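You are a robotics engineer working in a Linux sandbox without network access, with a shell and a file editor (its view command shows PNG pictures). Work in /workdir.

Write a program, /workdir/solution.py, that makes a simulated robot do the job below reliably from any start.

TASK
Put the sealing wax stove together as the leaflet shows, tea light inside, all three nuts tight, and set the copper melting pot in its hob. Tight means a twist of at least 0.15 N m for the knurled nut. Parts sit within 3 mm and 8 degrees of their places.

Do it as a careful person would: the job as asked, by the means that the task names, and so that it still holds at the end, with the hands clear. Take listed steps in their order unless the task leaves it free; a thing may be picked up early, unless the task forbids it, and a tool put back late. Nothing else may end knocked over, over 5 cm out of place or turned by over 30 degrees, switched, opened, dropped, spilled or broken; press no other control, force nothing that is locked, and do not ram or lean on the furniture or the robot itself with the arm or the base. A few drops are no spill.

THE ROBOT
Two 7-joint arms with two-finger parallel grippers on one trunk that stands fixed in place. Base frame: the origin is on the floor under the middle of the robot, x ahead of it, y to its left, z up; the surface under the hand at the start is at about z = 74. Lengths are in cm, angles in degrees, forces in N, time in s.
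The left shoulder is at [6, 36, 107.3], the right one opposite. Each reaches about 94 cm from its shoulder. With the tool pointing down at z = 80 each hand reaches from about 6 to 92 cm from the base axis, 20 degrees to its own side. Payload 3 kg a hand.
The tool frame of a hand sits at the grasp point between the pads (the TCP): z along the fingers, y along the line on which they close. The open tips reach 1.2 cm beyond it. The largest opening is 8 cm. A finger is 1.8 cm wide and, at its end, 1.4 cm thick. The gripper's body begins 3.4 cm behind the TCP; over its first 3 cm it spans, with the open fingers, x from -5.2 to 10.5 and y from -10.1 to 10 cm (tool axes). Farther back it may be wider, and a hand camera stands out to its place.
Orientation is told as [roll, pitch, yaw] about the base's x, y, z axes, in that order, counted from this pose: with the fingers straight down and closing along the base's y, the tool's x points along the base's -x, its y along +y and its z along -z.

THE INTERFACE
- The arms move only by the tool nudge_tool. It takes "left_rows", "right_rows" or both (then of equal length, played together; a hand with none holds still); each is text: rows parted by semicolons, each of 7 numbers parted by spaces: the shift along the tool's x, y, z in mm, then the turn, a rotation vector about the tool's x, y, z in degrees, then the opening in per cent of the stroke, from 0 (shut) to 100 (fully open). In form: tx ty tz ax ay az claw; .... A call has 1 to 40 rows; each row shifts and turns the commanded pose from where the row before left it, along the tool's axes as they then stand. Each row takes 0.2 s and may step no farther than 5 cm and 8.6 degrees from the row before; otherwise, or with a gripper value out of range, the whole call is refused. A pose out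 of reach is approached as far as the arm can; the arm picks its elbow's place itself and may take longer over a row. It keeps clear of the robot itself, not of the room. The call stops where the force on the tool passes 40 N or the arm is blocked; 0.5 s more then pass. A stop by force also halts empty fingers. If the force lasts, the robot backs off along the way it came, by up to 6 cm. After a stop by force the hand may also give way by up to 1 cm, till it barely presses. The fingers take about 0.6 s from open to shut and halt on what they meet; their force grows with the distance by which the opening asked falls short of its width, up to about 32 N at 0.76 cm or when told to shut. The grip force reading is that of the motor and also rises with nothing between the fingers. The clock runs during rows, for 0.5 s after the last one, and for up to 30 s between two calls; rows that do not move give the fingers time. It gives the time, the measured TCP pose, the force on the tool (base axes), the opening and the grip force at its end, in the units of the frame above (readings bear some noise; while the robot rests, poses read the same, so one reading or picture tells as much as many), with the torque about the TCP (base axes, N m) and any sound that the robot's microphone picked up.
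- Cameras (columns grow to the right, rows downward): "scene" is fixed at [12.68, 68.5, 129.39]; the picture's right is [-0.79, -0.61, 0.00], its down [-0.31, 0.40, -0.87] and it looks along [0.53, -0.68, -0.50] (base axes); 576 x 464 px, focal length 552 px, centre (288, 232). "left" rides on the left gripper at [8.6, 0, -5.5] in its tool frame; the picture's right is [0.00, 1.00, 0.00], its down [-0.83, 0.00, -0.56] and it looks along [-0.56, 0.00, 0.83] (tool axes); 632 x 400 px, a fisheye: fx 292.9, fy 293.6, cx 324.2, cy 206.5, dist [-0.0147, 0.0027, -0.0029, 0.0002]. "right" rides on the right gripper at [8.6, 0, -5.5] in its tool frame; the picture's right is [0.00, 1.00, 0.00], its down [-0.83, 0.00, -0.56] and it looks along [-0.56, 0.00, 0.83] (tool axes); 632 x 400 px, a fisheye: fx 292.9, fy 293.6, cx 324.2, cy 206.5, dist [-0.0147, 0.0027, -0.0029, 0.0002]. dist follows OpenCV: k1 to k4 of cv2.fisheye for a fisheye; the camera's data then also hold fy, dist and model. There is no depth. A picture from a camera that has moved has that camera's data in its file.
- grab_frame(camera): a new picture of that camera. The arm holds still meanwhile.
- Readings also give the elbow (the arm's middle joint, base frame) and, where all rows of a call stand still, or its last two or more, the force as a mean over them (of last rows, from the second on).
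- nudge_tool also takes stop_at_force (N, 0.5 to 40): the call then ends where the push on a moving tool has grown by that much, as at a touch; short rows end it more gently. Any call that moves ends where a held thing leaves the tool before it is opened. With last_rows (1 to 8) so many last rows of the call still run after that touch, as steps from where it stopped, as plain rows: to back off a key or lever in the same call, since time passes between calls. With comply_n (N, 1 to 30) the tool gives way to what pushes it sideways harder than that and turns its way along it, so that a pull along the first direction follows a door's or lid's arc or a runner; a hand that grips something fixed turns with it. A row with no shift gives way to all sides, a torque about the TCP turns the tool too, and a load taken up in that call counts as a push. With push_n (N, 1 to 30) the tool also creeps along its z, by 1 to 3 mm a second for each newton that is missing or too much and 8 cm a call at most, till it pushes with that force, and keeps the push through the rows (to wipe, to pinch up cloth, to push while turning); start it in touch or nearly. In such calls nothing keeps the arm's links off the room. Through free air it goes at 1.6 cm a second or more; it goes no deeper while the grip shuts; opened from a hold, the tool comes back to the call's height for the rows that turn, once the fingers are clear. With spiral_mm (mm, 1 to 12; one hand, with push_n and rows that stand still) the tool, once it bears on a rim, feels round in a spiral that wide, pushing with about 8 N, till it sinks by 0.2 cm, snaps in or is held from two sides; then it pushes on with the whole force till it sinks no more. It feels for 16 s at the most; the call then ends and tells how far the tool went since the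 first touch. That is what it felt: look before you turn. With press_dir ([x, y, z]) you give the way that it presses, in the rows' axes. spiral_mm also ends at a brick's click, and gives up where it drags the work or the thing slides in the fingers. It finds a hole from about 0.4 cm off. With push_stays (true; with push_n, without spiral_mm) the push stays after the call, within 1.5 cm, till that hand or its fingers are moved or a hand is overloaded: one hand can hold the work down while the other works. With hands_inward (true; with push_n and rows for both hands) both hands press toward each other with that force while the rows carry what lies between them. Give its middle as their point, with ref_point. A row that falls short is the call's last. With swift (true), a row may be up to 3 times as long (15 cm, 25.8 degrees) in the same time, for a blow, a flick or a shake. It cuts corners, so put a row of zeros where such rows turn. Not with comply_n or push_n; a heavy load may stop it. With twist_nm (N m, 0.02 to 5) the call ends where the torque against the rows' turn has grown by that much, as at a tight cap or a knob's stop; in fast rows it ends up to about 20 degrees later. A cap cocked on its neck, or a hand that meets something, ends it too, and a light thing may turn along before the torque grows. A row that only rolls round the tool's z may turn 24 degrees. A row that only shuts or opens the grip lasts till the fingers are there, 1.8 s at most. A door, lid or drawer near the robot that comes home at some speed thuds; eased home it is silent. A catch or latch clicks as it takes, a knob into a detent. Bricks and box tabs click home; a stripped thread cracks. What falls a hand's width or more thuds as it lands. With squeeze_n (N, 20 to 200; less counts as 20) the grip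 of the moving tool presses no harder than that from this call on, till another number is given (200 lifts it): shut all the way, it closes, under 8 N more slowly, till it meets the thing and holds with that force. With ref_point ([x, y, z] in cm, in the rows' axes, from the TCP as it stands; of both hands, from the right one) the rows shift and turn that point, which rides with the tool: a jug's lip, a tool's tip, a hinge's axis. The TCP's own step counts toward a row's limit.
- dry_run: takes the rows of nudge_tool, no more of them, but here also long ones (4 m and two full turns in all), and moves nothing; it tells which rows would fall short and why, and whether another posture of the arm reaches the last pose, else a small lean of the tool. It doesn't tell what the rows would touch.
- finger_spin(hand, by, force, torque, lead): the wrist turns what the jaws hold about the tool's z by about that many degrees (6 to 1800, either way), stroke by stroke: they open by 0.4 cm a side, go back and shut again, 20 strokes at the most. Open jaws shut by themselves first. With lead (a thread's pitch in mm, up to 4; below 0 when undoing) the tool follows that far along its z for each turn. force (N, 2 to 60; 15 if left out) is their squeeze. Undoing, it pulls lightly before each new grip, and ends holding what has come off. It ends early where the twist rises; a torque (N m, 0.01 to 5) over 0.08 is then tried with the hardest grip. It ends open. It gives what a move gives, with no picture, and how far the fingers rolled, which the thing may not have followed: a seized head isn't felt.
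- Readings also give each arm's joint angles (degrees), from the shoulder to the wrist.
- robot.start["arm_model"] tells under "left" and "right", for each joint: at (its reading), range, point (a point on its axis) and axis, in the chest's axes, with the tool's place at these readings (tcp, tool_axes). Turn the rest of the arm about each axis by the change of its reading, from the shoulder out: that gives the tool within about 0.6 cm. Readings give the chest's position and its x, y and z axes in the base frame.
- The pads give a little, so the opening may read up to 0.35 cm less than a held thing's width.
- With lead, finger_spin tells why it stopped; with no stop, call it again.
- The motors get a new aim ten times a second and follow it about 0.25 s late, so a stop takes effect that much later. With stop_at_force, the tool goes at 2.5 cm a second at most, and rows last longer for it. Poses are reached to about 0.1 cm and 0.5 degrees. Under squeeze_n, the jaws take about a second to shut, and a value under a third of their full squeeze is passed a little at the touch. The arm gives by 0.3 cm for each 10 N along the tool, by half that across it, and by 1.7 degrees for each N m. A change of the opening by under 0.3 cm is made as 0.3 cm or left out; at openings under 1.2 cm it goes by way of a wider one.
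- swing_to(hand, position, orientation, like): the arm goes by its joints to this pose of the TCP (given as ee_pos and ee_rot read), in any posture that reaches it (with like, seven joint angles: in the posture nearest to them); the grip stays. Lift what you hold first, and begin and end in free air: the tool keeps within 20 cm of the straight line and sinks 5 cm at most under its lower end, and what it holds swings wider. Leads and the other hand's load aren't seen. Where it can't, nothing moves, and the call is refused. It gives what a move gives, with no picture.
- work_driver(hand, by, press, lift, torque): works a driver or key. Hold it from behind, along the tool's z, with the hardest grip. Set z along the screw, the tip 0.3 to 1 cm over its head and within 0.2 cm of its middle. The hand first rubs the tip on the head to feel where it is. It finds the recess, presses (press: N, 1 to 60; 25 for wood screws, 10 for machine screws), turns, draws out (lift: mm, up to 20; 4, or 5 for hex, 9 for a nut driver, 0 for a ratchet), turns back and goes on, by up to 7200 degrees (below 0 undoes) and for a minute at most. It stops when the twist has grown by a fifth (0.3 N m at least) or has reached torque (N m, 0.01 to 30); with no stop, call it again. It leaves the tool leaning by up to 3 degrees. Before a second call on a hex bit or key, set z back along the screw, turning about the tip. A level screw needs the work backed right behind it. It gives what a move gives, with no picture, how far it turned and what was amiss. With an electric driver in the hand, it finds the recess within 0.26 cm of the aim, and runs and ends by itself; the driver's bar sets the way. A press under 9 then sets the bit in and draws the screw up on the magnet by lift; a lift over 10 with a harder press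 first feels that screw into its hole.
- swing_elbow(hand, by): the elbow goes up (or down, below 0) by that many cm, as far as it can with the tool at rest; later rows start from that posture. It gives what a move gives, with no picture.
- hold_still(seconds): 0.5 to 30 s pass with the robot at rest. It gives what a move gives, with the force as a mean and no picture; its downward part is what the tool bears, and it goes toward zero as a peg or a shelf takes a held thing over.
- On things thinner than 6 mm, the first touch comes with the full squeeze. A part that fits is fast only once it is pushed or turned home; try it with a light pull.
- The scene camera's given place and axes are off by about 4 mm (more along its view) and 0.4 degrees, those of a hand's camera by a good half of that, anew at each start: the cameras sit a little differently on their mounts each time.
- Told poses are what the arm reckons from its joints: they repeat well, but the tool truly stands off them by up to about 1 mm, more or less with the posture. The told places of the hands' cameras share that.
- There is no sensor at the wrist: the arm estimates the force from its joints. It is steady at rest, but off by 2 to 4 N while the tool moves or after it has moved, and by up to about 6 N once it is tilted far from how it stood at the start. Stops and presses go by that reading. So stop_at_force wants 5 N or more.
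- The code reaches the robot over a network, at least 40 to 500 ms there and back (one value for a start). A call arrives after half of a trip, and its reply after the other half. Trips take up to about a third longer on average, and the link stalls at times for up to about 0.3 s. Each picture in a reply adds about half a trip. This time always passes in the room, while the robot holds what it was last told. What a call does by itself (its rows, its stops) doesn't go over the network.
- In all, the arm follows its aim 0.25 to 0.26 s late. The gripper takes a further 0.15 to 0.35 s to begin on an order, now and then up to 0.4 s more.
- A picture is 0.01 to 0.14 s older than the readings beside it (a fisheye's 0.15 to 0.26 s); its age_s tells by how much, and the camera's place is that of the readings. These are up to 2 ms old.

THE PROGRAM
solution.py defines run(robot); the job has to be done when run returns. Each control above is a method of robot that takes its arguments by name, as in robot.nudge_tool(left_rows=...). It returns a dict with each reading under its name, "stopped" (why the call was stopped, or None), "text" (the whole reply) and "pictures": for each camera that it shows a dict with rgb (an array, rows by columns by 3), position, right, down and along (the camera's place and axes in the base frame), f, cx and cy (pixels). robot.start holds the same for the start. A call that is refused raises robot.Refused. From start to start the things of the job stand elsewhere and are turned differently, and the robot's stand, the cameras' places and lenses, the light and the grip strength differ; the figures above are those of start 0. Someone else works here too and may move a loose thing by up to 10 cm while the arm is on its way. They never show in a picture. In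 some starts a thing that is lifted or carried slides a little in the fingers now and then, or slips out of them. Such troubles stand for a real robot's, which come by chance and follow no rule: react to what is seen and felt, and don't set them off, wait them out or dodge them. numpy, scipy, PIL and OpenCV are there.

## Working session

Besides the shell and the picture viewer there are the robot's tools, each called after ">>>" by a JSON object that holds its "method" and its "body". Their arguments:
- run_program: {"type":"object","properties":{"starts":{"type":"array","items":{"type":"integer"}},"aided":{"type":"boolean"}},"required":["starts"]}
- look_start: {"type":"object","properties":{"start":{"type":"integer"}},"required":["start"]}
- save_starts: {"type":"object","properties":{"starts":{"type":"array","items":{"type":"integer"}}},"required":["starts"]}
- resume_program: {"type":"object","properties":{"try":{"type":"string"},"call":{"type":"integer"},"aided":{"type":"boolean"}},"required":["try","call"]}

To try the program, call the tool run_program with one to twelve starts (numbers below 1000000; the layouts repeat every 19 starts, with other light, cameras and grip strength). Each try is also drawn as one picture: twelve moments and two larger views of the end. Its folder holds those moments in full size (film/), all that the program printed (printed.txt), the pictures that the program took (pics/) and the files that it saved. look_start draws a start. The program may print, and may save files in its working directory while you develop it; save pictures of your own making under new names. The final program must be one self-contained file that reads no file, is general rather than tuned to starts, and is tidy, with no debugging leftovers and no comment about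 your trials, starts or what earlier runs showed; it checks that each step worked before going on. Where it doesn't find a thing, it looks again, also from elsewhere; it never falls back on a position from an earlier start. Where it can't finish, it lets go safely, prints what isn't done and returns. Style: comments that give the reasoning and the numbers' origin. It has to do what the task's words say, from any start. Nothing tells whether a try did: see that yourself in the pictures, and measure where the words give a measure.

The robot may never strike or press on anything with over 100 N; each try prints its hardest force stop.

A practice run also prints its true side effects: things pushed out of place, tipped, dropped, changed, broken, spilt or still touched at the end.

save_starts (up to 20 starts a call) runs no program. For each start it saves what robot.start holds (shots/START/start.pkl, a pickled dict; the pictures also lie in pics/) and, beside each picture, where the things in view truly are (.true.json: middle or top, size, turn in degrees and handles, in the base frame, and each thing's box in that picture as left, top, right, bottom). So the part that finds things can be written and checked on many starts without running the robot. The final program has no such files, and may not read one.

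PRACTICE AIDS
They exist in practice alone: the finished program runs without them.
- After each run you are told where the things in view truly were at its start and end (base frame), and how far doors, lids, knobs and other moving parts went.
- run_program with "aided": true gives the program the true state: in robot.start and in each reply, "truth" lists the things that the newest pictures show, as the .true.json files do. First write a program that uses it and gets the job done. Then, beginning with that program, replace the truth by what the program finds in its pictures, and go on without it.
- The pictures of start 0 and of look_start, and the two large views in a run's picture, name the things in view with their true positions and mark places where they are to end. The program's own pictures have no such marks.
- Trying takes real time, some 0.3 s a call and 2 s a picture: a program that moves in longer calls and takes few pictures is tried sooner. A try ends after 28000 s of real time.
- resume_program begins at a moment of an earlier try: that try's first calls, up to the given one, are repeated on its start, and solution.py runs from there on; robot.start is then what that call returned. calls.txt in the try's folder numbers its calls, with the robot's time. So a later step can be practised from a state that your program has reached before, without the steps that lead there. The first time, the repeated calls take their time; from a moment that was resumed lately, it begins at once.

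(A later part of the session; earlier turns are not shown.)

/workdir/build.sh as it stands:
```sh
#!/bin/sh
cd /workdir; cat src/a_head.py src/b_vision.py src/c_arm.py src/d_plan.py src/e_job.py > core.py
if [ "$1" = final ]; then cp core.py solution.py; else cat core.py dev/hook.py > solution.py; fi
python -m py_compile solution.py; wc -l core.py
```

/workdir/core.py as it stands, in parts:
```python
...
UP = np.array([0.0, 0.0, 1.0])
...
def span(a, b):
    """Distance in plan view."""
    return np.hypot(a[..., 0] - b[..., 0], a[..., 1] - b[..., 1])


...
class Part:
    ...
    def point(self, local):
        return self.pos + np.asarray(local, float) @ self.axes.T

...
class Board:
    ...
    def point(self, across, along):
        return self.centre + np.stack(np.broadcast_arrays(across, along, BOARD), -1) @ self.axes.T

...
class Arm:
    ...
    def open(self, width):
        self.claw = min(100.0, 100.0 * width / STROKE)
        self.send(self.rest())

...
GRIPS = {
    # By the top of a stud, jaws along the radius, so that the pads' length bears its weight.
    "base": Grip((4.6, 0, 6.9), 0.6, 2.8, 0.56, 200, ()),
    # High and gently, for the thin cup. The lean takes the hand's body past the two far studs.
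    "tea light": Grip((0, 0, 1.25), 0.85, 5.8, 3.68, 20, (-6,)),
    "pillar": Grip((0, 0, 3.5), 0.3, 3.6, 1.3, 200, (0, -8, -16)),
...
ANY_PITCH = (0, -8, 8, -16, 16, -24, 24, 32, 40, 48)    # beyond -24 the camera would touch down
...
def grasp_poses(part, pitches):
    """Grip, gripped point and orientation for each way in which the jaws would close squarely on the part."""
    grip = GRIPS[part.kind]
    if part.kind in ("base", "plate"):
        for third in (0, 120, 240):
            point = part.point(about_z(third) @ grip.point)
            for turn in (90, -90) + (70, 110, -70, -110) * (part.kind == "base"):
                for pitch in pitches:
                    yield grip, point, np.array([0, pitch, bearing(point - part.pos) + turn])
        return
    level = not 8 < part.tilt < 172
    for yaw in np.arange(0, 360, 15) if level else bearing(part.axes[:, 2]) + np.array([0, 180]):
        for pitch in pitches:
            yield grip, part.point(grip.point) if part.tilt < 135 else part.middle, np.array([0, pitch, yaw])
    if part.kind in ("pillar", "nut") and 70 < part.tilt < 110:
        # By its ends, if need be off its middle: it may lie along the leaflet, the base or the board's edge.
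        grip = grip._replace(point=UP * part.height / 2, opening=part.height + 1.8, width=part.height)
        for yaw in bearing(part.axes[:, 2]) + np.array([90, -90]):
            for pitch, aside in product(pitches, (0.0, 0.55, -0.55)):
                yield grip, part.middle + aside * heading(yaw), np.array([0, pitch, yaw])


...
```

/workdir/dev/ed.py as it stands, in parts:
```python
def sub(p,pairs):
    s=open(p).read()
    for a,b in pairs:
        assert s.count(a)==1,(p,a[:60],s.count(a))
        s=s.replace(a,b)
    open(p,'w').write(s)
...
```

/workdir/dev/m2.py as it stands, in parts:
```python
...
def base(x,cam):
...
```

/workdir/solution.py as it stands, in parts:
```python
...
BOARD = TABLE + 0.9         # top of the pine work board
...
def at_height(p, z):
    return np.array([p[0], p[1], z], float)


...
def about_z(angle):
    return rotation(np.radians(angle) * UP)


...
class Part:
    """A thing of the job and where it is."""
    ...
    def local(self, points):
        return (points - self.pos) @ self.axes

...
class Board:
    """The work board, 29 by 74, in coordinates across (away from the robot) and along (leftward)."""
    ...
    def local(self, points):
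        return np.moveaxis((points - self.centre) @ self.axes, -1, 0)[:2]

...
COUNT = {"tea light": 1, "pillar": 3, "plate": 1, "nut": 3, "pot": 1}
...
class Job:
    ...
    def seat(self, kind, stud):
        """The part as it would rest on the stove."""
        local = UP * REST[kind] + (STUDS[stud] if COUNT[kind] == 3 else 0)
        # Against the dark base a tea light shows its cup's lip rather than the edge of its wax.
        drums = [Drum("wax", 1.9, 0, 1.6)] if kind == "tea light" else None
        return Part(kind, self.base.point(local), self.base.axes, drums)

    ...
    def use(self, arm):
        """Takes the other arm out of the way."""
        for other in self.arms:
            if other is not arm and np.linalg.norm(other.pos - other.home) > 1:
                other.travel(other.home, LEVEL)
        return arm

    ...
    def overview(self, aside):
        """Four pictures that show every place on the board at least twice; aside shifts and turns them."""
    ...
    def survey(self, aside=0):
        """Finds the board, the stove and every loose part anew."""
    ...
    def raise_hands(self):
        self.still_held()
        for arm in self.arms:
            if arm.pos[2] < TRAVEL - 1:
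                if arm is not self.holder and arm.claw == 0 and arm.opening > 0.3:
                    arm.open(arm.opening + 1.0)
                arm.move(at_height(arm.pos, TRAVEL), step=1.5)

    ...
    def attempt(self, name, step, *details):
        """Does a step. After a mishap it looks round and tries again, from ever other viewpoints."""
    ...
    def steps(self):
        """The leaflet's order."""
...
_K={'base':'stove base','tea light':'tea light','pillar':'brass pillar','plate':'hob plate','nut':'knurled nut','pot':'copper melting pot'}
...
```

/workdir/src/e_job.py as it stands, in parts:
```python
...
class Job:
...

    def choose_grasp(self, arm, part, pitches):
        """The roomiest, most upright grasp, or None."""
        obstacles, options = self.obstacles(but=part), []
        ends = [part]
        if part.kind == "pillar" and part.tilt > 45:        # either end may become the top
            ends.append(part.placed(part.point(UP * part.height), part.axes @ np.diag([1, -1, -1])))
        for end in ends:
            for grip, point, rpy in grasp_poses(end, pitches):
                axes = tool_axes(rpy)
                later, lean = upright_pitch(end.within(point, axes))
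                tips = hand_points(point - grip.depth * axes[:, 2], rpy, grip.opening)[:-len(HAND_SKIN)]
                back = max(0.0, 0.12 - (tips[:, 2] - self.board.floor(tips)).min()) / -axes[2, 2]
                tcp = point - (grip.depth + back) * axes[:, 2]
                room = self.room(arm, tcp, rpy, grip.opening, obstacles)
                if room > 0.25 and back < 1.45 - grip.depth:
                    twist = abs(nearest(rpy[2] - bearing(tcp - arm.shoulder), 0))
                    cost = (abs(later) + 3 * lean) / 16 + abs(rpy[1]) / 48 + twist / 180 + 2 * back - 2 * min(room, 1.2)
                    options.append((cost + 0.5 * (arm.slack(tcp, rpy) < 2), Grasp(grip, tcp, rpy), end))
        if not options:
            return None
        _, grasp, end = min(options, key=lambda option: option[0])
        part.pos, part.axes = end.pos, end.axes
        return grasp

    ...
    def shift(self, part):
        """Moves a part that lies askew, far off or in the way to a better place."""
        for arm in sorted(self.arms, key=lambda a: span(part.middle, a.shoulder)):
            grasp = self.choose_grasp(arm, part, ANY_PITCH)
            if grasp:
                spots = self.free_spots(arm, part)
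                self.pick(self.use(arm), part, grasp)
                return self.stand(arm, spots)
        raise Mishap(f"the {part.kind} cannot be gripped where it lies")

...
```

```bash
cd /workdir && cat src/a_head.py src/c_arm.py; cat dev/t47.py; cat dev/hook.py; cat dev/mess.py
```

```text
"""Builds the sealing wax stove: base, tea light, three pillars, hob plate, three nuts, pot.

Every part is a set of coaxial or parallel drums. The hand cameras find the parts by their
colour and then fit the drums' outlines to the edges in the pictures, which gives places to
about half a millimetre. The same fit watches a part while it is held and checks it once it
is seated. Lengths are in cm, angles in degrees, forces in N, all in the robot's base frame.
"""
from collections import namedtuple
from contextlib import suppress
from itertools import product

import cv2
import numpy as np
from scipy.ndimage import gaussian_filter1d, maximum_filter
from scipy.spatial.transform import Rotation

UP = np.array([0.0, 0.0, 1.0])
TABLE = 74.0                # given with the task
BOARD = TABLE + 0.9         # top of the pine work board


class Mishap(Exception):
    """A step did not come off; it may be tried again after a new look."""


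class GiveUp(Exception):
    """A step has failed too often."""


# ---------------------------------------------------------------- geometry

def unit(v):
    return v / np.maximum(np.linalg.norm(v, axis=-1, keepdims=True), 1e-9)


def heading(angle):
    """Level unit vector(s) at this angle from the base's x."""
    a = np.radians(angle)
    return np.stack([np.cos(a), np.sin(a), np.zeros_like(a)], -1)


def bearing(v):
    return np.degrees(np.arctan2(v[1], v[0]))


def span(a, b):
    """Distance in plan view."""
    return np.hypot(a[..., 0] - b[..., 0], a[..., 1] - b[..., 1])


def at_height(p, z):
    return np.array([p[0], p[1], z], float)


def nearest(angle, wanted, period=360):
    """The angle, give or take whole periods, that lies nearest to the wanted one."""
    return angle + period * np.round((wanted - angle) / period)


def rotation(vector):
    """Matrix of a rotation vector in radians."""
    return Rotation.from_rotvec(vector).as_matrix()


def about_z(angle):
    return rotation(np.radians(angle) * UP)


FINGERS_DOWN = np.diag([-1.0, 1.0, -1.0])


def tool_axes(rpy):
    """Columns are the tool's axes, for roll, pitch and yaw as the robot tells them."""
    return Rotation.from_euler("xyz", rpy, degrees=True).as_matrix() @ FINGERS_DOWN


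def tool_angles(axes):
    return Rotation.from_matrix(axes @ FINGERS_DOWN).as_euler("xyz", degrees=True)


# ---------------------------------------------------------------- the arms

STROKE = 8.0                # largest opening
TRAVEL = 88.0               # TCP height at which the fingertips clear the stove by 3
ELBOW_LIMIT = -41.0         # the wall on the right may stand as near as y = -55, and the elbow bulges by 11


class Arm:
    """One arm. All moves start from the measured pose, so a stop needs no bookkeeping."""

    def __init__(self, robot, side, readings):
        self.robot, self.side, self.readings = robot, side, readings
        self.sign = 1 if side == "left" else -1
        self.shoulder = np.array([6.0, 36.0 * self.sign, 107.3])
        self.home = np.array([56.0, 36.0 * self.sign, 102.0])
        self.claw = 100.0
        self.camera = Camera()

    def reading(self, name):
        return np.array(self.readings[f"{self.side}_{name}"], float)

    @property
    def pos(self):
        return self.reading("ee_pos")

    @property
    def rpy(self):
        return self.unwound(self.pos, self.reading("ee_rot"))

    @property
    def axes(self):
        return tool_axes(self.reading("ee_rot"))

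    @property
    def opening(self):
        return float(self.reading("opening"))

    @property
    def elbow_room(self):
        return max(3.0, self.reading("elbow")[1] - ELBOW_LIMIT)

    def mid_yaw(self, p):
        """Middle of the last joint's range, which runs from -209 to 119 from the arm's plane."""
        return bearing(p - self.shoulder) - 45 * self.sign

    def unwound(self, p, rpy):
        return np.array([rpy[0], rpy[1], nearest(rpy[2], self.mid_yaw(p))])

    def slack(self, p, rpy):
        """By how much the pose lies within reach.

        In the arm's model the last joint's axis passes 8.8 beside the wrist, 20.7 behind the
        TCP, and the stretched arm holds the wrist 71.9 from the shoulder. Fingers that lean over
        28 degrees straight away from the shoulder bend the wrist back to its stop; beyond a reach
        of 60 the forearm lies flatter, which gives a degree more for each cm.
        """
        z, away = tool_axes(rpy)[:, 2], heading(bearing(p - self.shoulder))
        limit = np.radians(28 + max(0.0, span(p, self.shoulder) - 60))
        bent_back = z @ away > max(np.sin(limit), 1.5 * abs(np.cross(z, away)[2]))
        if bent_back or abs(self.unwound(p, rpy)[2] - self.mid_yaw(p)) > 145:
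            return -1.0
        d = p - 20.7 * z - self.shoulder
        return 71.9 - np.hypot(d @ z, np.linalg.norm(d - (d @ z) * z) - 8.8)

    def call(self, control, **arguments):
        """Runs one of the robot's controls; tells whether it was stopped."""
        try:
            reply = control(**arguments)
        except self.robot.Refused as refusal:
            raise Mishap(f"the robot refused a move: {refusal}") from refusal
        self.readings.update(reply)
        if "left the tool" in (reply["stopped"] or ""):
            raise Mishap("the part slipped out of the fingers")
        return bool(reply["stopped"])

    def send(self, rows, **options):
        """Plays rows of shift (cm), turn and opening; tells whether the call was stopped."""
        for first in range(0, len(rows), 40):
            text = "; ".join(
                " ".join(f"{v:.3f}" for v in (*(10 * np.array(row[:3])), *row[3:]))
                for row in rows[first:first + 40])
            if self.call(self.robot.nudge_tool, **{f"{self.side}_rows": text}, **options):
                return True
        return False

    def rest(self, rows=1):
        return [[0, 0, 0, 0, 0, 0, self.claw]] * rows

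    def rows_along(self, waypoints, step):
        """Rows for straight legs that start and end gently."""
        rows, p, rpy = [], self.pos, self.rpy
        for goal, goal_rpy in waypoints:
            goal_rpy = self.unwound(goal, goal_rpy)
            size = max(np.linalg.norm(goal - p) / step, np.linalg.norm(goal_rpy - rpy) / 8.0)
            shares = np.ones(int(np.ceil(size)) + 1) if size > 1 else np.ones(1)
            shares[[0, -1]] = 0.5
            start, start_rpy = p, rpy
            for share in np.cumsum(shares) / shares.sum():
                q, q_rpy = start + share * (goal - start), start_rpy + share * (goal_rpy - start_rpy)
                axes = tool_axes(rpy)
                turn = Rotation.from_matrix(axes.T @ tool_axes(q_rpy)).as_rotvec(degrees=True)
                rows.append([*(axes.T @ (q - p)), *turn, self.claw])
                p, rpy = q, q_rpy
        return rows

    def follow(self, way, step):
        """Plays the legs of a way, and stops to right the elbow before it can creep as far as the wall.

        At worst it creeps by 0.6 of the hand's shift, 0.35 a degree of lean and 0.15 a degree of yaw.
        """
        def play(legs):
            if self.send(self.rows_along(legs, step) + self.rest()):
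                raise Mishap("the hand met something on its way")

        legs, p, rpy, free = [], self.pos, self.rpy, self.elbow_room
        for goal, goal_rpy in way:
            goal_rpy = self.unwound(goal, goal_rpy)
            creep = 0.6 * max(0.0, p[1] - goal[1]) + np.abs(goal_rpy - rpy) @ (0.35, 0.35, 0.15)
            while creep > free + 1:
                p, rpy = p + (goal - p) * free / creep, rpy + (goal_rpy - rpy) * free / creep
                play(legs + [(p, rpy)])
                self.raise_elbow()
                legs, creep, free = [], creep - free, self.elbow_room
            legs.append((goal, goal_rpy))
            p, rpy, free = goal, goal_rpy, max(0.0, free - creep)
        play(legs)

    def move(self, p, rpy=None, via=(), step=4.0, exact=False):
        """Goes through free air. An exact move takes out what the servos leave over."""
        rpy = self.rpy if rpy is None else rpy
        for _ in range(3):
            self.follow([*via, (p, rpy)], step)
            via, miss = (), np.linalg.norm(self.pos - p)
            if miss < (0.035 if exact else 0.4):
                return
        if miss > 0.4:
            raise Mishap("the hand did not get to its place")

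    def raise_elbow(self):
        """The elbow creeps sideways as the hand turns. Upright, it is clear of wall and other arm."""
        outward = self.sign * unit(np.cross(UP, self.pos - 20.7 * self.axes[:, 2] - self.shoulder))
        if not -8 < (self.reading("elbow") - self.shoulder) @ outward < 3:
            self.call(self.robot.swing_elbow, hand=self.side, by=25)

    def drawn_in(self, p):
        """The place itself if the upright hand reaches it with ease, else the nearest such place over all things."""
        share = 74.0 / span(p, self.shoulder)
        return p if share > 1 else at_height(self.shoulder + share * (p - self.shoulder), max(p[2], TRAVEL + 3))

    def travel(self, p, rpy, height=TRAVEL, exact=False):
        """Goes up, across and down."""
        if self.pos[2] > TRAVEL - 2 and self.claw > 0:
            self.raise_elbow()
        start, goal = (at_height(q, max(q[2], height)) for q in (self.pos, p))
        via = [(start, self.rpy)] * bool(self.pos[2] < height - 0.5)
        turns = np.linspace(self.rpy, self.unwound(p, rpy), 12)
        winds_up = np.abs(turns[:, 1]).max() > 27 and np.ptp(turns[:, 2]) > 20
        if winds_up or min(map(self.slack, np.linspace(start, goal, 12)[1:-1], turns[1:-1])) < 0.2:
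            # A leaning hand would wind its wrist up or swing it out of reach, so it turns upright and nearer in.
            via += [(self.drawn_in(start), self.rpy * UP), (self.drawn_in(goal), rpy * UP)]
        via += [(goal, rpy)] * bool(p[2] < height - 0.5)
        self.move(p, rpy, via, exact=exact)

    def feel(self, p, rpy=None, step=0.5, force=6.0):
        """Goes slowly toward p; tells whether it met something first."""
        rpy = self.rpy if rpy is None else rpy
        return self.send(self.rows_along([(p, rpy)], step), stop_at_force=force)

    def press(self, force, **options):
        """Presses straight down, however the hand leans."""
        self.send(self.rest(3), push_n=force, press_dir=(self.axes.T @ -UP).round(3).tolist(), **options)

    def roll(self, angle):
        """Turns the hand about its fingers' axis, clockwise from above; a row may roll 24 degrees."""
        count = int(abs(angle) / 23) + 1
        return self.send([[0, 0, 0, 0, 0, angle / count, self.claw]] * count)

    def open(self, width):
        self.claw = min(100.0, 100.0 * width / STROKE)
        self.send(self.rest())

    def shut(self, squeeze=200):
        self.claw = 0.0
        self.send(self.rest(), squeeze_n=squeeze)

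    def look(self):
        picture = self.robot.grab_frame(camera=self.side)["pictures"][self.side]
        return View(picture, self.camera, self.pos, self.axes, self.opening)

    def viewpoint(self, target, yaw, distance, angle=30.0):
        """A pose whose camera sees the target from this far, so many degrees off the fingers' way.

        The hand leans no more than its reach asks for.
        """
        ray = np.array([-np.sin(np.radians(angle)), 0.0, np.cos(np.radians(angle))])
        for pitch in (0, -8, -16, -24):
            rpy = np.array([0.0, pitch, yaw])
            p = target - tool_axes(rpy) @ (LENS + distance * ray)
            p[2] = max(p[2], TRAVEL)
            if self.slack(p, rpy) > 1.0:
                return p, rpy
        return None

import sys
exec(open('dev/load.py').read()); exec(open(sys.argv[1]).read())
import json
class Fake:
    def __init__(s,n): s.start=pickle.load(open(f'shots/{n}/start.pkl','rb'))
def scene(n):
    T=json.load(open(f'shots/{n}/pics/000_scene.true.json')); T=T if isinstance(T,list) else T['things']
    J=Job(Fake(n)); pl=[t for t in T if 'hob' in t['name']][0]
    J.board=Board.__new__(Board); J.board.axes=about_z(pl['yaw']+90); J.board.centre=at_height(pl['centre']-J.board.axes@[-6,18,0],0)
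    for t in T:
        k=KIND.get(t['name'])
        if k=='base': J.base=Part(k,at_height(t['centre'],BOARD),about_z(t['yaw']+90))
        elif k: J.loose.append(lying(k,np.array(t['centre']),0,180))
    J.site=J.choose_site(); J.base=Part('base',J.site,J.base.axes)
    J.loose=[p for p in J.loose if span(p.pos,J.site)>8]
    return J
if sys.argv[2]=='lie':
    rng=np.random.default_rng(0); res={}
    for n in range(19):
        J=scene(n)
        for i in range(14):
            kind=('pillar','nut')[i%2]; u=rng.uniform(-19,14); c=J.board.point(u,rng.uniform(-5,33)*(1 if kind=='pillar' else -1)); r=DRUMS[kind][0].r
            c[2]=(BOARD if u>-14.5 else TABLE)+r; p=lying(kind,c,90,rng.uniform(0,360))
            pc=np.array(p.columns()); ob=np.array(J.obstacles())
            if (span(pc[:,None],ob)-ob[:,3]-r).min()<0 or (J.board.inset(pc[:,:3])>-r).any() and u<-14.5: continue
            g=next((g for a in J.arms for g in [J.choose_grasp(a,p,ANY_PITCH)] if g),None)
            key=(kind,'none' if g is None else 'ends' if abs(tool_axes(g.rpy)[:,1]@p.axes[:,2])>.7 else 'side'); res[key]=res.get(key,0)+1
            if g is None and len(sys.argv)>3: print(n,kind,c,'u %.1f'%u,'dir %d'%bearing(p.axes[:,2]),'gap %.1f'%(span(pc[:,None],ob)-ob[:,3]-r).min(),'span %.0f'%min(span(c,a.shoulder) for a in J.arms))
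    print(sorted(res.items()))
else:
    for n in range(19):
        J=scene(n); o=[]
        for k in COUNT:
            for st,p in enumerate(sorted([p for p in J.loose if p.kind==k],key=lambda p:abs(J.board.local(p.pos)[0]))):
                a=min(J.arms,key=lambda a:span(p.pos,a.shoulder)); g=J.choose_grasp(a,p,GRIPS[k].pitches); J.loose.remove(p)
                if g and k!='plate':
                    J.readings.update({a.side+'_ee_pos':g.tcp+UP,a.side+'_ee_rot':g.rpy,a.side+'_opening':g.grip.width}); J.held=p.within(g.tcp,tool_axes(g.rpy)); got=[]
                    a.move=lambda q,**kw:got.append(q); t0=time.time(); J.draw_inward(a)
                    f=lambda q:'%.0f,%.0f'%tuple(J.board.local(q)); o.append('%s %s>%s'%(k[:2],f(p.pos),f(got[0]) if got else 'NONE'))
                J.mounted[k,st]=J.base.local(J.seat(k,st).pos)
        print(n,f(J.site),'|',' '.join(o),'%.1fs'%(time.time()-t0))

# ======== development hooks
import pickle,traceback
_MAXCALLS=2500;_E=[];_LOG=[];_T=[None];_TAG=[''];_J=[None];_F=open('trace.txt','w')
_K={'base':'stove base','tea light':'tea light','pillar':'brass pillar','plate':'hob plate','nut':'knurled nut','pot':'copper melting pot'}
np.set_printoptions(precision=2,suppress=True,linewidth=200)
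def _p(*a): print('%6.1f'%_J[0].readings['time'],*a,file=_F,flush=True)
def _tr(part):
    T=[t for t in _T[0] or [] if t['name']==_K[part.kind]]
    if not T: return 'no truth'
    m=part.point(UP*{'base':4.15,'tea light':.8}.get(part.kind,part.height/2)); t=min(T,key=lambda t:np.linalg.norm(t['centre']-m))
    return 'err %s tilt %.0f/%d'%(m-t['centre'],part.tilt,t['tilt'])+(' dyaw %.1f'%((part.yaw-t['yaw']-90+60)%120-60) if part.kind in('base','plate') else '')
class _Spy:
    def __init__(s,r): s.r=r; s.start=r.start; s.n=0
    def __getattr__(s,n):
        f=getattr(s.r,n)
        if n=='Refused': return f
        def g(**k):
            if s.n>_MAXCALLS: raise KeyboardInterrupt('too many calls')
            r=f(**k); s.n+=1
            if n!='grab_frame': _E.append((s.n,n,r['time'],{q:r[q] for q in r if q.endswith(('elbow','angles','ee_pos','ee_rot'))}))
            if n=='swing_elbow': _p('  elbow',k['hand'],r[k['hand']+'_elbow'])
            if n=='grab_frame': _T[0]=r.get('truth')
            else:
                x=[l for l in r['text'].split('\n') if not l.startswith(('time','left_','right_','chest')) and 'joints allow' not in l and l.strip()]
                if r['stopped'] or r.get('sound'): _p('  #%d'%s.n,'STOP' if r['stopped'] else '',(r['stopped'] or '').replace('stopped in ','').replace('the force on the tool changed by as much','force')[:22 if 'force on' in (r['stopped'] or '') else 200],r.get('sound',''))
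                elif x and any('short' in l or 'sound' in l or 'hear' in l for l in x): _p('  #%d'%s.n,str(x)[:200])
            return r
        return g
_SUP=[0];_FIT=[0];_fit=fit
def fit(*a,**k):
    r=_fit(*a,**k); _SUP[0]=r.support; _FIT[0]=r; return r
_vi=View.__init__
def _vinit(s,pic,cam,tcp,axes,op):
    _vi(s,pic,cam,tcp,axes,op); J=_J[0]
    p=dict(pic); p['rgb']=cv2.imencode('.png',pic['rgb'])[1].tobytes()
    _LOG.append(dict(tag=_TAG[0],pic=p,side='left' if cam is J.arms[0].camera else 'right',pos=tcp,axes=axes,op=op,truth=_T[0],err=cam.error.copy(),pine=cam.pine,t=J.readings['time'],call=J.robot.n,
      held=J.held and (J.held.kind,J.held.pos.copy(),J.held.axes.copy()),base=J.base and (J.base.pos,J.base.axes),mounted=dict(J.mounted)))
View.__init__=_vinit
def _wrap(name,after=None,before=None,cls=None):
    cls=cls or Job; f=getattr(cls,name)
    def g(s,*a,**k):
        old=_TAG[0]
        if name in('overview','calibrate','examine','inspect','watch','pick'): _TAG[0]=name
        if before: before(s,*a,**k)
        try: r=f(s,*a,**k)
        except Mishap as e:
            if not getattr(e,'seen',0): e.seen=1; _p('!! MISHAP in',name,e,'pic',len(_LOG)-1,'call',_J[0].robot.n,[(x.pos,x.rpy,x.opening) for x in _J[0].arms])
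            raise
        finally: _TAG[0]=old
        if after: after(s,r,*a,**k)
        return r
    setattr(cls,name,g)
_wrap('overview')
_wrap('attempt',before=lambda s,n,*a,**k:_p('==',n,'call',s.robot.n))
_wrap('survey',lambda s,r,*a:_p('survey',' '.join('%s(%.0f,%.0f|%.2f%s)'%(p.kind[:3],*p.pos[:2],p.support,' t%d'%p.tilt if p.tilt>5 else '') for p in s.loose)))
_wrap('calibrate',lambda s,r:_p('calib',[np.r_[a.camera.error[:3],np.degrees(a.camera.error[3:])] for a in s.arms],_tr(s.base)))
_wrap('examine',lambda s,r,a,p:_p(' examine',a.side,p.kind,p.pos,_tr(p)))
_wrap('inspect',lambda s,r,a,*x:_p(' inspect',a.side,'%.2f'%_SUP[0],s.base.pos[:2],'%.0f'%s.base.yaw,_tr(s.base)))
_wrap('confirm',lambda s,r,a,k,st,*x,**kw:_p(' confirm',k,r,'%.2f'%_SUP[0],_FIT[0].pos-st.pos))
_H=[None]
_wrap('watch',lambda s,r,a,**k:_p(' watch pic',len(_LOG)-1,'op %.2f'%a.opening,'' if s.held is _H[0] else 'SLIDE %s'%(s.held.pos-_H[0].pos),_tr(s.held.carried(a.pos,a.axes))),before=lambda s,a,**k:_H.__setitem__(0,s.held))
_wrap('locate',lambda s,r,v,re:len(v)==1 and _p(' locate %.2f'%_SUP[0],_tr(s.base)))
_wrap('pick',lambda s,r,a,p,g:_p(' picked, hover support %.2f'%_SUP[0]),before=lambda s,a,p,g:_p(' pick',p.kind,g.tcp,g.rpy))
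_wrap('choose_site',lambda s,r:_p(' site',r,'base',s.base.pos))
_wrap('stand',lambda s,r,a,sp:_p(' stood at',a.pos))
_wrap('lower_onto',lambda s,r,a,k,st:_p(' lowered',r,a.pos,a.rpy,'high %.2f'%(s.held.carried(a.pos,a.axes).pos[2]-s.seat(k,st).pos[2])))
_wrap('plan_hold',lambda s,r,st:_p(' hold',r.worker.side,r.press,r.rpy,r.low.round(),r.high.round()))
def _nut(s):
    if not _T[0]: return ''
    J=_J[0]; J.robot.grab_frame(camera=s.side); b=[t for t in _T[0] if t['name']=='stove base']; n=[t for t in _T[0] if t['name']=='knurled nut']
    if not b or not n: return ''
    n=min(n,key=lambda t:np.linalg.norm(t['centre']-s.pos)); return 'nut %s rel %d base %d'%(n['centre']-s.pos,(n['yaw']-b[0]['yaw'])%360,b[0]['yaw'])
_N=[0]
def _stroke(s,r,a,st,start,end,sq):
    _N[0]+=1; _p('  stroke %.0f twist %.2f'%(start-end,r),a.reading('force'),_nut(a) if sq>100 or _N[0]%7==0 else '')
_wrap('stroke',_stroke)
_wrap('feel',lambda s,r,p,*a,**k:_J[0].held and _p('  feel',r,'left %.2f'%(s.pos[2]-p[2]),s.reading('force'),s.reading('torque')),cls=Arm)
for _n in('move','feel','send'): _wrap(_n,cls=Arm)
for _n in('run_down','tighten','mount','set_base','take','shift','recover'): _wrap(_n)
_ji=Job.__init__
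def _jinit(s,r): _ji(s,r); _J[0]=s
Job.__init__=_jinit
_run=run
def run(robot):
    try: _run(_Spy(robot))
    except BaseException: print(traceback.format_exc()[-700:])
    finally: pickle.dump(_LOG,open('log.pkl','wb')); pickle.dump(_E,open('arms.pkl','wb'))
_run2=run
def run(robot):
    try: _run2(robot)
    finally:
        y=np.array([e[3]['right_elbow'][1] for e in _E]); print('min right elbow y %.1f at call %d; swings %d'%(y.min(),_E[y.argmin()][0],sum(e[1]=='swing_elbow' for e in _E)))

# ======== development only: lays parts down badly on purpose, to practise standing them up
def _flip(p,z):
    c=p.point(UP*z); ax=p.axes@np.diag([1,-1,-1]); return p.placed(c-ax@(UP*z),ax)
def _mess(job,kind,goes):
    part=min([p for p in job.loose if p.kind==kind],key=lambda p:span(p.pos,np.array([62,0,0.])))
    w=Job.watch
    try:
      for go in range(goes):
        arm=job.best_arm(part.middle); job.examine(arm,part); sp=job.free_spots(arm,part)
        Job.watch=lambda s,a:None
        if kind=='pillar':
            g=job.choose_grasp(arm,part,(0,-8,-16)); job.pick(arm,part,g)
            true=job.held; c=true.point(UP*3.5); ax=rotation([0,np.radians(-35),0])@true.axes
            if upright_pitch(true.placed(c,ax))[0]<0: ax=rotation([0,np.radians(35),0])@true.axes
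            job.held=true.placed(c-ax@(UP*3.5),ax); ob=np.array(job.obstacles())
            job.stand(arm,[s for s in sp if (span(ob,s)-ob[:,3]).min()>5 and job.board.inset(s)>4])
        elif kind=='plate': (job.pick(arm,part,job.choose_grasp(arm,part,(0,))),job.stand(arm,[job.board.point(*(np.array(RACK)+d))+0.75*UP for d in ((7.5,1),(0,6))]))
        else:
            z={'nut':0.9,'pot':1.5,'tea light':0.77}[kind]
            fake=_flip(part,z); job.loose.remove(part); g=job.choose_grasp(arm,fake,ANY_PITCH); job.loose.append(part)
            if g is None: raise Mishap('no mess grasp')
            job.pick(arm,part,g); job.held=_flip(job.held,z); job.stand(arm,sp)
        part=job.loose[-1]
    finally: Job.watch=w
def _run(robot):
    job=Job(robot); job.attempt('base',job.set_base)
    for kind,goes in _PLAN(robot):
        _p('#### mess',kind,goes,'call',robot.n)
        try: _mess(job,kind,goes)
        except Mishap as m: print('mess failed',kind,m)
        _p('#### mend',kind,'call',robot.n)
        try:
            job.raise_hands(); job.survey(); job.put_down()
            _p('truth',[(t['name'],t['centre'],t['tilt']) for t in _T[0] if t['name']==_K[kind]])
            for _ in range(3):
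                if any(p.tilt>8 for p in job.loose): job.attempt('stand up',job.set_base,tries=2); job.survey()
            job.attempt('take',job.take,kind,tries=2); job.put_down()
        except (GiveUp,Mishap) as m: print('mend failed',kind,m)
    job.use(None)
def _PLAN(robot): return [('pillar',1),('plate',1),('nut',2),('pillar',1)]
_cg=Job.choose_grasp;_ONCE=[1]
def _cgo(s,arm,part,pitches):
    if part.kind=='pillar' and part.tilt>45 and _ONCE[0]: _ONCE[0]=0; pitches=(0,8)
    return _cg(s,arm,part,pitches)
Job.choose_grasp=_cgo
```

```bash
cd /workdir && cat > dev/e60.py <<'EOF'
exec(open('dev/ed.py').read())
sub('src/d_plan.py',[('''            yield grip, part.point(grip.point) if part.tilt < 135 else part.middle, np.array([0, pitch, yaw])
    if part.kind in ("pillar", "nut") and 70 < part.tilt < 110:
        # By its ends, if need be off its middle: it may lie along the leaflet, the base or the board's edge.
        grip = grip._replace(point=UP * part.height / 2, opening=part.height + 1.8, width=part.height)
''','''            yield grip, part.point(grip.point) if part.tilt < 135 else part.middle, np.array([0, pitch, yaw])


def poses_by_the_ends(part, pitches):
    """The same for a part that lies along the leaflet, the base or the board's edge, so that no finger fits beside it."""
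    if part.kind in ("pillar", "nut") and 70 < part.tilt < 110:
        grip = GRIPS[part.kind]._replace(point=UP * part.height / 2, opening=part.height + 1.8, width=part.height)
''')])
sub('src/e_job.py',[('''    def choose_grasp(self, arm, part, pitches):''','''    def choose_grasp(self, arm, part, pitches, poses=grasp_poses):'''),
('in grasp_poses(end, pitches):','in poses(end, pitches):'),
('''        for arm in sorted(self.arms, key=lambda a: span(part.middle, a.shoulder)):
            grasp = self.choose_grasp(arm, part, ANY_PITCH)
''','''        arms = sorted(self.arms, key=lambda a: span(part.middle, a.shoulder))
        for poses, arm in product((grasp_poses, poses_by_the_ends), arms):
            grasp = self.choose_grasp(arm, part, ANY_PITCH, poses)
''')])
sub('src/d_plan.py',[('''    """The same for a part that lies along the leaflet, the base or the board's edge, so that no finger fits beside it."""''','''    """The same for a part that lies so close along the leaflet, base or board that no finger fits beside it."""''')])
sub('dev/t47.py',[("g=next((g for a in J.arms for g in [J.choose_grasp(a,p,ANY_PITCH)] if g),None)","g=next((g for po in (grasp_poses,poses_by_the_ends) for a in J.arms for g in [J.choose_grasp(a,p,ANY_PITCH,po)] if g),None)")])
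EOF
python dev/e60.py && ./build.sh && awk 'length>120' core.py && time python dev/t47.py core.py lie v; sed -n 88,125p src/d_plan.py
```

```text
1544 core.py
0 pillar [60.11 12.11 75.58] u -9.1 dir 10 gap 0.0 span 59
1 pillar [87.39 16.02 75.58] u 12.3 dir -87 gap 6.3 span 84
2 nut [85.76  4.63 76.08] u 11.8 dir -97 gap 2.4 span 86
5 pillar [53.06 15.99 74.68] u -15.9 dir 71 gap 2.7 span 51
7 pillar [86.14  6.57 75.58] u 12.1 dir -175 gap 4.1 span 85
9 nut [88.48  1.67 76.08] u 13.7 dir -60 gap 13.4 span 89
16 nut [ 78.39 -29.83  76.08] u 9.4 dir -176 gap 0.2 span 73
18 pillar [81.14  0.37 75.58] u 12.0 dir 155 gap 4.3 span 83
[(('nut', 'ends'), 23), (('nut', 'none'), 3), (('nut', 'side'), 77), (('pillar', 'ends'), 20), (('pillar', 'none'), 5), (('pillar', 'side'), 58)]
ANY_PITCH = (0, -8, 8, -16, 16, -24, 24, 32, 40, 48)    # beyond -24 the camera would touch down

Grasp = namedtuple("Grasp", "grip tcp rpy")


def grasp_poses(part, pitches):
    """Grip, gripped point and orientation for each way in which the jaws would close squarely on the part."""
    grip = GRIPS[part.kind]
    if part.kind in ("base", "plate"):
        for third in (0, 120, 240):
            point = part.point(about_z(third) @ grip.point)
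            for turn in (90, -90) + (70, 110, -70, -110) * (part.kind == "base"):
                for pitch in pitches:
                    yield grip, point, np.array([0, pitch, bearing(point - part.pos) + turn])
        return
    level = not 8 < part.tilt < 172
    for yaw in np.arange(0, 360, 15) if level else bearing(part.axes[:, 2]) + np.array([0, 180]):
        for pitch in pitches:
            yield grip, part.point(grip.point) if part.tilt < 135 else part.middle, np.array([0, pitch, yaw])


def poses_by_the_ends(part, pitches):
    """The same for a part that lies so close along the leaflet, base or board that no finger fits beside it."""
    if part.kind in ("pillar", "nut") and 70 < part.tilt < 110:
        grip = GRIPS[part.kind]._replace(point=UP * part.height / 2, opening=part.height + 1.8, width=part.height)
        for yaw in bearing(part.axes[:, 2]) + np.array([90, -90]):
            for pitch, aside in product(pitches, (0.0, 0.55, -0.55)):
                yield grip, part.middle + aside * heading(yaw), np.array([0, pitch, yaw])


def hand_gaps(points, tcp, yaws):
    """For each yaw, how far the points keep from an upright hand with its TCP here."""
    local = np.einsum("ni,kij->knj", points - tcp, np.array([tool_axes((0, 0, yaw)) for yaw in yaws]))
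    boxes = HAND + finger_boxes(GRIPS["nut"].opening)
    return np.min([np.maximum(low - local, local - high).max(-1).min(-1) for low, high in boxes], 0)

real	0m16.508s
user	0m16.296s
sys	0m0.126s
```

```bash
cd /workdir && cat dev/sum.py; cat dev/res79b.py; ls runs | tail -30; cat runs/052_start92/printed.txt; tail -5 runs/052_start92/calls.txt
```

```text
"""One line per traced run: final errors of the parts and what went wrong on the way."""
import sys,glob,re,pickle,numpy as np
for d in sorted(glob.glob(f'/workdir/runs/{sys.argv[1]}_*')):
    T=open(d+'/trace.txt').read().split('\n')
    step='';out=[];n=0;strokes=[];feels=0
    for l in T:
        if ' == ' in l:
            if step.startswith('tight'): strokes.append(n)
            if feels>3 and step!='base': out.append(f'{step}: {feels} feels')
            step=l.split('== ')[1].split(' call')[0]; n=feels=0
        n+='stroke' in l; feels+=' feel ' in l
        if '!!' in l: out.append(f'{step}: '+l.split('MISHAP in ')[1].split(' pic')[0])
        if 'SLIDE' in l: out.append(f'{step}: '+l[l.index('SLIDE'):])
        if 'confirm' in l and ' False ' in l: out.append(l.strip())
        if re.search('thud|crack|click',l): out.append(l.strip())
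    print(d.split('/')[-1],'strokes',strokes)
    for o in out: print('    ',o[:150])

def _run(robot):
    job=Job(robot); l,r=job.arms
    l.camera.error=np.array([0.27425, -0.13378, -0.29886, -0.00364, 0.00377, -0.00241]); l.camera.pine=np.array([169.90332, 145.06445, 107.11426, 107.11426]).astype(np.float32)
    r.camera.error=np.array([-0.05803, 0.09243, 0.07323, 0.00321, 0.00651, -0.00397]); r.camera.pine=np.array([151.25293, 129.73828, 97.0, 97.0]).astype(np.float32)
    job.board=Board.__new__(Board); job.board.centre=np.array([69.4,-12.6,0]); job.board.axes=np.eye(3)
    job.base=Part('base',np.array([61.7005, -11.6373, 74.9]),np.array([[0.66119, -0.75022, 0.0], [0.75022, 0.66119, -0.0], [0.0, 0.0, 1.0]])); job.site=job.base.pos
    job.mounted={('tea light', 0):np.array([0.0, -0.0, 1.7]), ('pillar', 0):np.array([4.6, 0.0, 2.2]), ('pillar', 1):np.array([-2.3, 3.98372, 2.2]), ('pillar', 2):np.array([-2.3, -3.98372, 2.2])}
    job.unsure=('plate',0); l.claw=68.0
    job.survey()
    for step in job.steps()[5:]: job.attempt(*step)
    job.use(None); print('done')
039_start90
040_start82
041_start82
042_start82
043_start82
044_start82
045_start82
046_start82
047_start79
048_start88
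049_start88
050_start88
051_start69
051_start72
051_start78
051_start80
051_start82
051_start88
052_start100
052_start101
052_start102
052_start91
052_start92
052_start93
052_start94
052_start95
052_start96
052_start97
052_start98
052_start99
pillar 2: the part slipped out of the fingers
pillar 2: the pillar cannot be gripped where it lies
pillar 2: the pillar cannot be gripped where it lies
pillar 2: the pillar cannot be gripped where it lies
pillar 2: the pillar cannot be gripped where it lies
pillar 2: the pillar cannot be gripped where it lies
Not done: pillar 2, pillar 3, hob plate, nut 1, running down nut 1, nut 2, running down nut 2, nut 3, running down nut 3, tightening nut 1, tightening nut 2, tightening nut 3, melting pot
301 690.6 s nudge_tool
302 691.1 s grab_frame
303 694.7 s nudge_tool
304 695.1 s grab_frame
305 699.3 s nudge_tool
```

```bash
cd /workdir && ls runs/052_start92 && grep -n "" runs/052_start92/calls.txt | sed -n 135,200p | awk '{printf "%s | ", $0} END {print ""}'; sed -n 1,140p src/b_vision.py
```

```text
calls.txt
film
film.png
pics
printed.txt
solution.py
135:135 281.0 s nudge_tool | 136:136 281.5 s grab_frame | 137:137 284.4 s nudge_tool | 138:138 285.9 s nudge_tool | 139:139 287.7 s nudge_tool | 140:140 290.9 s nudge_tool | 141:141 291.4 s grab_frame | 142:142 293.1 s nudge_tool | 143:143 294.5 s nudge_tool | 144:144 295.8 s nudge_tool | 145:145 302.6 s nudge_tool | 146:146 303.1 s grab_frame | 147:147 304.9 s nudge_tool | 148:148 307.1 s nudge_tool | 149:149 310.1 s nudge_tool | 150:150 310.5 s grab_frame | 151:151 314.1 s nudge_tool | 152:152 314.6 s grab_frame | 153:153 316.4 s swing_elbow | 154:154 318.9 s nudge_tool | 155:155 319.4 s grab_frame | 156:156 323.2 s nudge_tool | 157:157 323.6 s grab_frame | 158:158 326.9 s nudge_tool |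 159:159 328.3 s nudge_tool | 160:160 329.6 s nudge_tool | 161:161 330.2 s grab_frame | 162:162 333.0 s nudge_tool | 163:163 334.6 s nudge_tool | 164:164 336.4 s nudge_tool | 165:165 338.2 s nudge_tool | 166:166 341.4 s nudge_tool | 167:167 341.9 s grab_frame | 168:168 344.6 s nudge_tool | 169:169 345.0 s grab_frame | 170:170 347.4 s nudge_tool | 171:171 349.1 s nudge_tool | 172:172 349.6 s grab_frame | 173:173 352.4 s nudge_tool | 174:174 352.8 s grab_frame | 175:175 372.0 s nudge_tool | 176:176 375.6 s nudge_tool | 177:177 376.0 s grab_frame | 178:178 379.6 s nudge_tool | 179:179 380.0 s grab_frame | 180:180 382.9 s nudge_tool | 181:181 383.4 s grab_frame | 182:182 386.9 s nudge_tool | 183:183 387.4 s grab_frame | 184:184 390.5 s nudge_tool | 185:185 392.7 s nudge_tool | 186:186 394.7 s nudge_tool | 187:187 396.6 s nudge_tool | 188:188 400.0 s nudge_tool | 189:189 400.4 s grab_frame | 190:190 404.2 s nudge_tool | 191:191 404.7 s grab_frame | 192:192 409.0 s nudge_tool | 193:193 409.5 s grab_frame | 194:194 412.5 s nudge_tool | 195:195 413.0 s grab_frame | 196:196 415.6 s nudge_tool | 197:197 417.3 s nudge_tool | 198:198 417.9 s grab_frame | 199:199 420.7 s nudge_tool | 200:200 421.2 s grab_frame | 

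# ---------------------------------------------------------------- the parts

# Sizes were measured on the parts. A part's origin is the middle of its underside.
Drum = namedtuple("Drum", "stuff r z0 z1 x y", defaults=(0.0, 0.0))
Hole = namedtuple("Hole", "stuff r z x y", defaults=(0.0, 0.0))

STUDS = 4.6 * heading(np.array([0.0, 120.0, 240.0]))
DECK, RECESS, HOB, STUD_TIP = 2.2, 1.7, 7.2, 8.35       # heights over the base's underside
DRUMS = {
    "base": [Drum("walnut", 6.6, 0, DECK)] + [Drum("brass", 0.28, DECK, STUD_TIP, *s[:2]) for s in STUDS],
    "tea light": [Drum("wax", 1.85, 0, 1.53)],
    "pillar": [Drum("brass", 0.68, 0, 4.6)],
    "plate": [Drum("iron", 5.9, 0, 0.4)],
    "nut": [Drum("brass", 1.18, 0.4, 1.4), Drum("brass", 0.675, 0, 0.4)],
    "pot": [Drum("copper", 2.06, 0.8, 2.6), Drum("copper", 1.575, 0, 0.8)],
}
HOLES = {
    "pillar": [Hole("brass", 0.32, 4.6), Hole("brass", 0.32, 0)],
    "plate": [Hole("iron", 1.68, 0.4)] + [Hole("any", 0.36, 0.4, *s[:2]) for s in STUDS],
    "nut": [Hole("brass", 0.28, 1.4), Hole("brass", 0.28, 0)],
    "pot": [Hole("lip", 2.0, 2.6)],
}


class Part:
    """A thing of the job and where it is."""

    def __init__(self, kind, pos, axes=np.eye(3), drums=None, holes=None):
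        self.kind, self.pos, self.axes = kind, np.array(pos, float), np.array(axes)
        self.drums = DRUMS[kind] if drums is None else drums
        self.holes = HOLES.get(kind, []) if holes is None else holes
        self.radius = max(d.r for d in self.drums)
        self.height = max(d.z1 for d in self.drums)
        self.support = 0.0      # share of its outline that the last fit found in the pictures

    def placed(self, pos, axes):
        return Part(self.kind, pos, axes, self.drums, self.holes)

    def close_up(self):
        """From near by, in the hand's shadow, a tea light shows as a plain cup with its lip."""
        return Part(self.kind, self.pos, self.axes, [Drum("any", 1.85, 0, 1.65)]) if self.kind == "tea light" else self

    def point(self, local):
        return self.pos + np.asarray(local, float) @ self.axes.T

    def local(self, points):
        return (points - self.pos) @ self.axes

    def within(self, origin, axes):
        """The same part, told in another frame."""
        return self.placed((self.pos - origin) @ axes, axes.T @ self.axes)

    def carried(self, origin, axes):
        """The inverse of within."""
        return self.placed(origin + axes @ self.pos, axes @ self.axes)

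    @property
    def middle(self):
        return self.point(UP * self.height / 2)

    @property
    def foot(self):
        """The point under its middle that is level with its lowest edge."""
        lean = np.sin(np.radians(self.tilt))
        return at_height(self.middle, min(self.point(UP * z)[2] - d.r * lean for d in self.drums for z in (d.z0, d.z1)))

    @property
    def tilt(self):
        return np.degrees(np.arccos(np.clip(self.axes[2, 2], -1, 1)))

    @property
    def yaw(self):
        return bearing(self.axes[:, 0])

    def columns(self):
        """Upright columns (x, y, top, radius) that enclose the part."""
        lean = np.sin(np.radians(self.tilt))
        return [(*(self.point((d.x, d.y, z)) + UP * d.r * lean), d.r)
                for d in self.drums for z in np.linspace(d.z1, d.z0, 1 if self.tilt < 10 else 4)]

    def fills(self, views):
        """How well the colour inside its outline fits its material."""
        drum = self.drums[0]
        points = self.point(0.6 * drum.r * heading(np.arange(0.0, 360.0, 30.0)) + UP * drum.z1)
        return plan_view(views, drum.stuff, points).mean()

    def outline(self, eye):
        """The edges seen from the eye: points, tangents, outward directions and materials."""
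        eye = self.local(eye)
        spacing = np.linalg.norm(eye) / 120      # about 2.5 pixels
        pieces = []

        def rim(shape, z):
            ring = heading(np.linspace(0, 360, int(np.clip(6.28 * shape.r / spacing, 14, 120)), endpoint=False))
            return (shape.x, shape.y, z) + shape.r * ring, np.cross(UP, ring), ring

        def add(owner, stuff, points, along, out):
            seen = ~self.hides(eye, points, owner, stuff)
            pieces.append((points[seen], along[seen], out[seen], np.full(seen.sum(), stuff, object)))

        for drum in self.drums:
            for z, side in ((drum.z0, -1), (drum.z1, 1)):
                points, along, ring = rim(drum, z)
                wall_seen = np.sum((eye - points) * ring, 1) > 0
                face_seen = side * (eye[2] - z) > 0
                keep = wall_seen != face_seen
                if drum.stuff == "wax":                     # its cup mirrors what is around it
                    keep = np.full(len(points), side > 0 and face_seen)
                elif drum.stuff in ("walnut", "iron"):      # their lower edges drown in shadow
                    keep &= side > 0
                out = np.where((wall_seen & (not face_seen))[:, None], side * UP, ring)
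                add(drum, drum.stuff, points[keep], along[keep], out[keep])
            to_eye = (eye - (drum.x, drum.y, 0)) * (1, 1, 0)
            if drum.stuff in ("brass", "copper") and np.linalg.norm(to_eye) > 1.2 * drum.r:
                graze = np.degrees(np.arccos(drum.r / np.linalg.norm(to_eye)))
                length = (drum.z1 - drum.z0) * np.linalg.norm(to_eye) / np.linalg.norm(eye)
                z = np.linspace(drum.z0, drum.z1, int(length / spacing) + 2)[1:-1, None]
                for out in heading(bearing(to_eye) + np.array([graze, -graze])):
                    add(drum, drum.stuff, (drum.x, drum.y, 0) + drum.r * out + z * UP, 0 * z + UP, 0 * z + out)
        for hole in self.holes:
            if (eye[2] - hole.z) * (1 if hole.z > 0 else -1) > 0.3 * np.linalg.norm(eye):
                points, along, ring = rim(hole, hole.z)
                keep = (np.sum((eye - points) * ring, 1) > 0) | (hole.r < 1)
                add(None, hole.stuff, points[keep], along[keep], -ring[keep])
        points, along, out, stuff = (np.concatenate(column) for column in zip(*pieces))
        return self.point(points), along @ self.axes.T, out @ self.axes.T, stuff

    def hides(self, eye, points, owner, stuff):
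        """Whether another drum covers these points, or backs them with the same material."""
        hidden = np.zeros(len(points), bool)
        ray = points - eye
        for drum in self.drums:
            if drum is owner:
                continue
            start = eye[:2] - (drum.x, drum.y)
            a = np.sum(ray[:, :2] ** 2, 1) + 1e-9
            mid = -(ray[:, :2] @ start) / a
            half = np.sqrt(np.maximum(mid ** 2 - (start @ start - drum.r ** 2) / a, 0))
            faces = (np.array([drum.z0, drum.z1]) - eye[2]) / (ray[:, 2:] + 1e-9)
```

```bash
cd /workdir && cat > dev/resume.py <<'EOF'

# ======== development only: takes the state of a resumed try from the truth
def _run(robot):
    job=Job(robot); job.raise_hands(); seen={}
    views=job.overview(0); job.board=Board(views)
    T=[t for e in _LOG for t in e['truth']]
    b=[t for t in T if t['name']=='stove base'][-1]
    job.base=Part('base',at_height(b['centre'],BOARD),about_z(b['yaw']+90)); job.site=job.base.pos
    def there(kind,k):
        s=job.seat(kind,k); return any(t['name']==_K[kind] and np.linalg.norm(t['centre']-s.middle)<0.9 for t in T)
    best=None
    for third in (0,120,240):
        job.base=Part('base',job.base.pos,about_z(b['yaw']+90+third))
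        score=sum((3-k)*there(kind,k) for kind in('pillar','nut') for k in range(3))
        if best is None or score>best[0]: best=score,job.base
    job.base=best[1]
    for kind in COUNT:
        for k in range(COUNT[kind]):
            if there(kind,k): job.mounted[kind,k]=job.base.local(job.seat(kind,k).pos)
    print('mounted',list(job.mounted)); job.survey()
    for step in job.steps()[1:]:
        if step[1]==job.mount and tuple(step[2:]) in job.mounted: continue
        if step[0]==_STOP: break
        job.attempt(*step)
    job.use(None); print('done')
EOF
./build.sh && cat dev/resume.py >> solution.py && echo "_STOP='hob plate'" >> solution.py
```

```text
1544 core.py
```

>>> {"method": "resume_program", "body": {"try": "052_start92", "call": 174, "aided": true}}

```text
start 92: the program ran to its end; ended at 752 s after 177 calls; force stops 0; side effects: none; picture: runs/053_start92/film.png
truly, at the start (base frame, cm): stove base middle [58.3, -0.4, 79.0], turned -151.0 degrees; tea light middle [69.3, -28.5, 75.7], turned 178.0 degrees; brass pillar middle [75.7, 9.3, 77.2], turned -153.0 degrees; brass pillar middle [51.4, 25.1, 76.3], turned -132.0 degrees; brass pillar middle [79.6, 6.7, 77.2], turned 139.0 degrees; hob plate middle [63.0, 17.0, 76.5], turned -90.0 degrees; copper melting pot middle [77.7, -26.4, 76.2], turned 121.0 degrees; knurled nut middle [75.4, -7.6, 75.6], turned -18.0 degrees; knurled nut middle [70.8, -34.8, 75.6], turned -41.0 degrees; knurled nut middle [65.2, -19.6, 75.6], turned -74.0 degrees; stove work board middle [69.0, -1.0, 75.1], turned -90.0 degrees
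truly, at the end (base frame, cm): stove base middle [61.4, -0.9, 79.0], turned -155.0 degrees; tea light middle [61.4, -0.8, 77.4], turned -172.0 degrees; brass pillar middle [64.1, 2.8, 79.4], turned -173.0 degrees; brass pillar middle [56.8, -0.4, 79.4], turned -142.0 degrees; brass pillar middle [63.3, -5.0, 79.4], turned -50.0 degrees; hob plate middle [63.1, 17.0, 76.5], turned -90.0 degrees; copper melting pot middle [77.8, -26.4, 76.2], turned 121.0 degrees; knurled nut middle [75.5, -7.6, 75.6], turned -18.0 degrees; knurled nut middle [70.9, -34.8, 75.6], turned -41.0 degrees; knurled nut middle [65.3, -19.6, 75.6], turned -74.0 degrees
mounted [('tea light', 0), ('pillar', 0)]
pillar 3: no pillar is to be seen
pillar 3: no pillar is to be seen
done
min right elbow y -36.9 at call 1; swings 10
```

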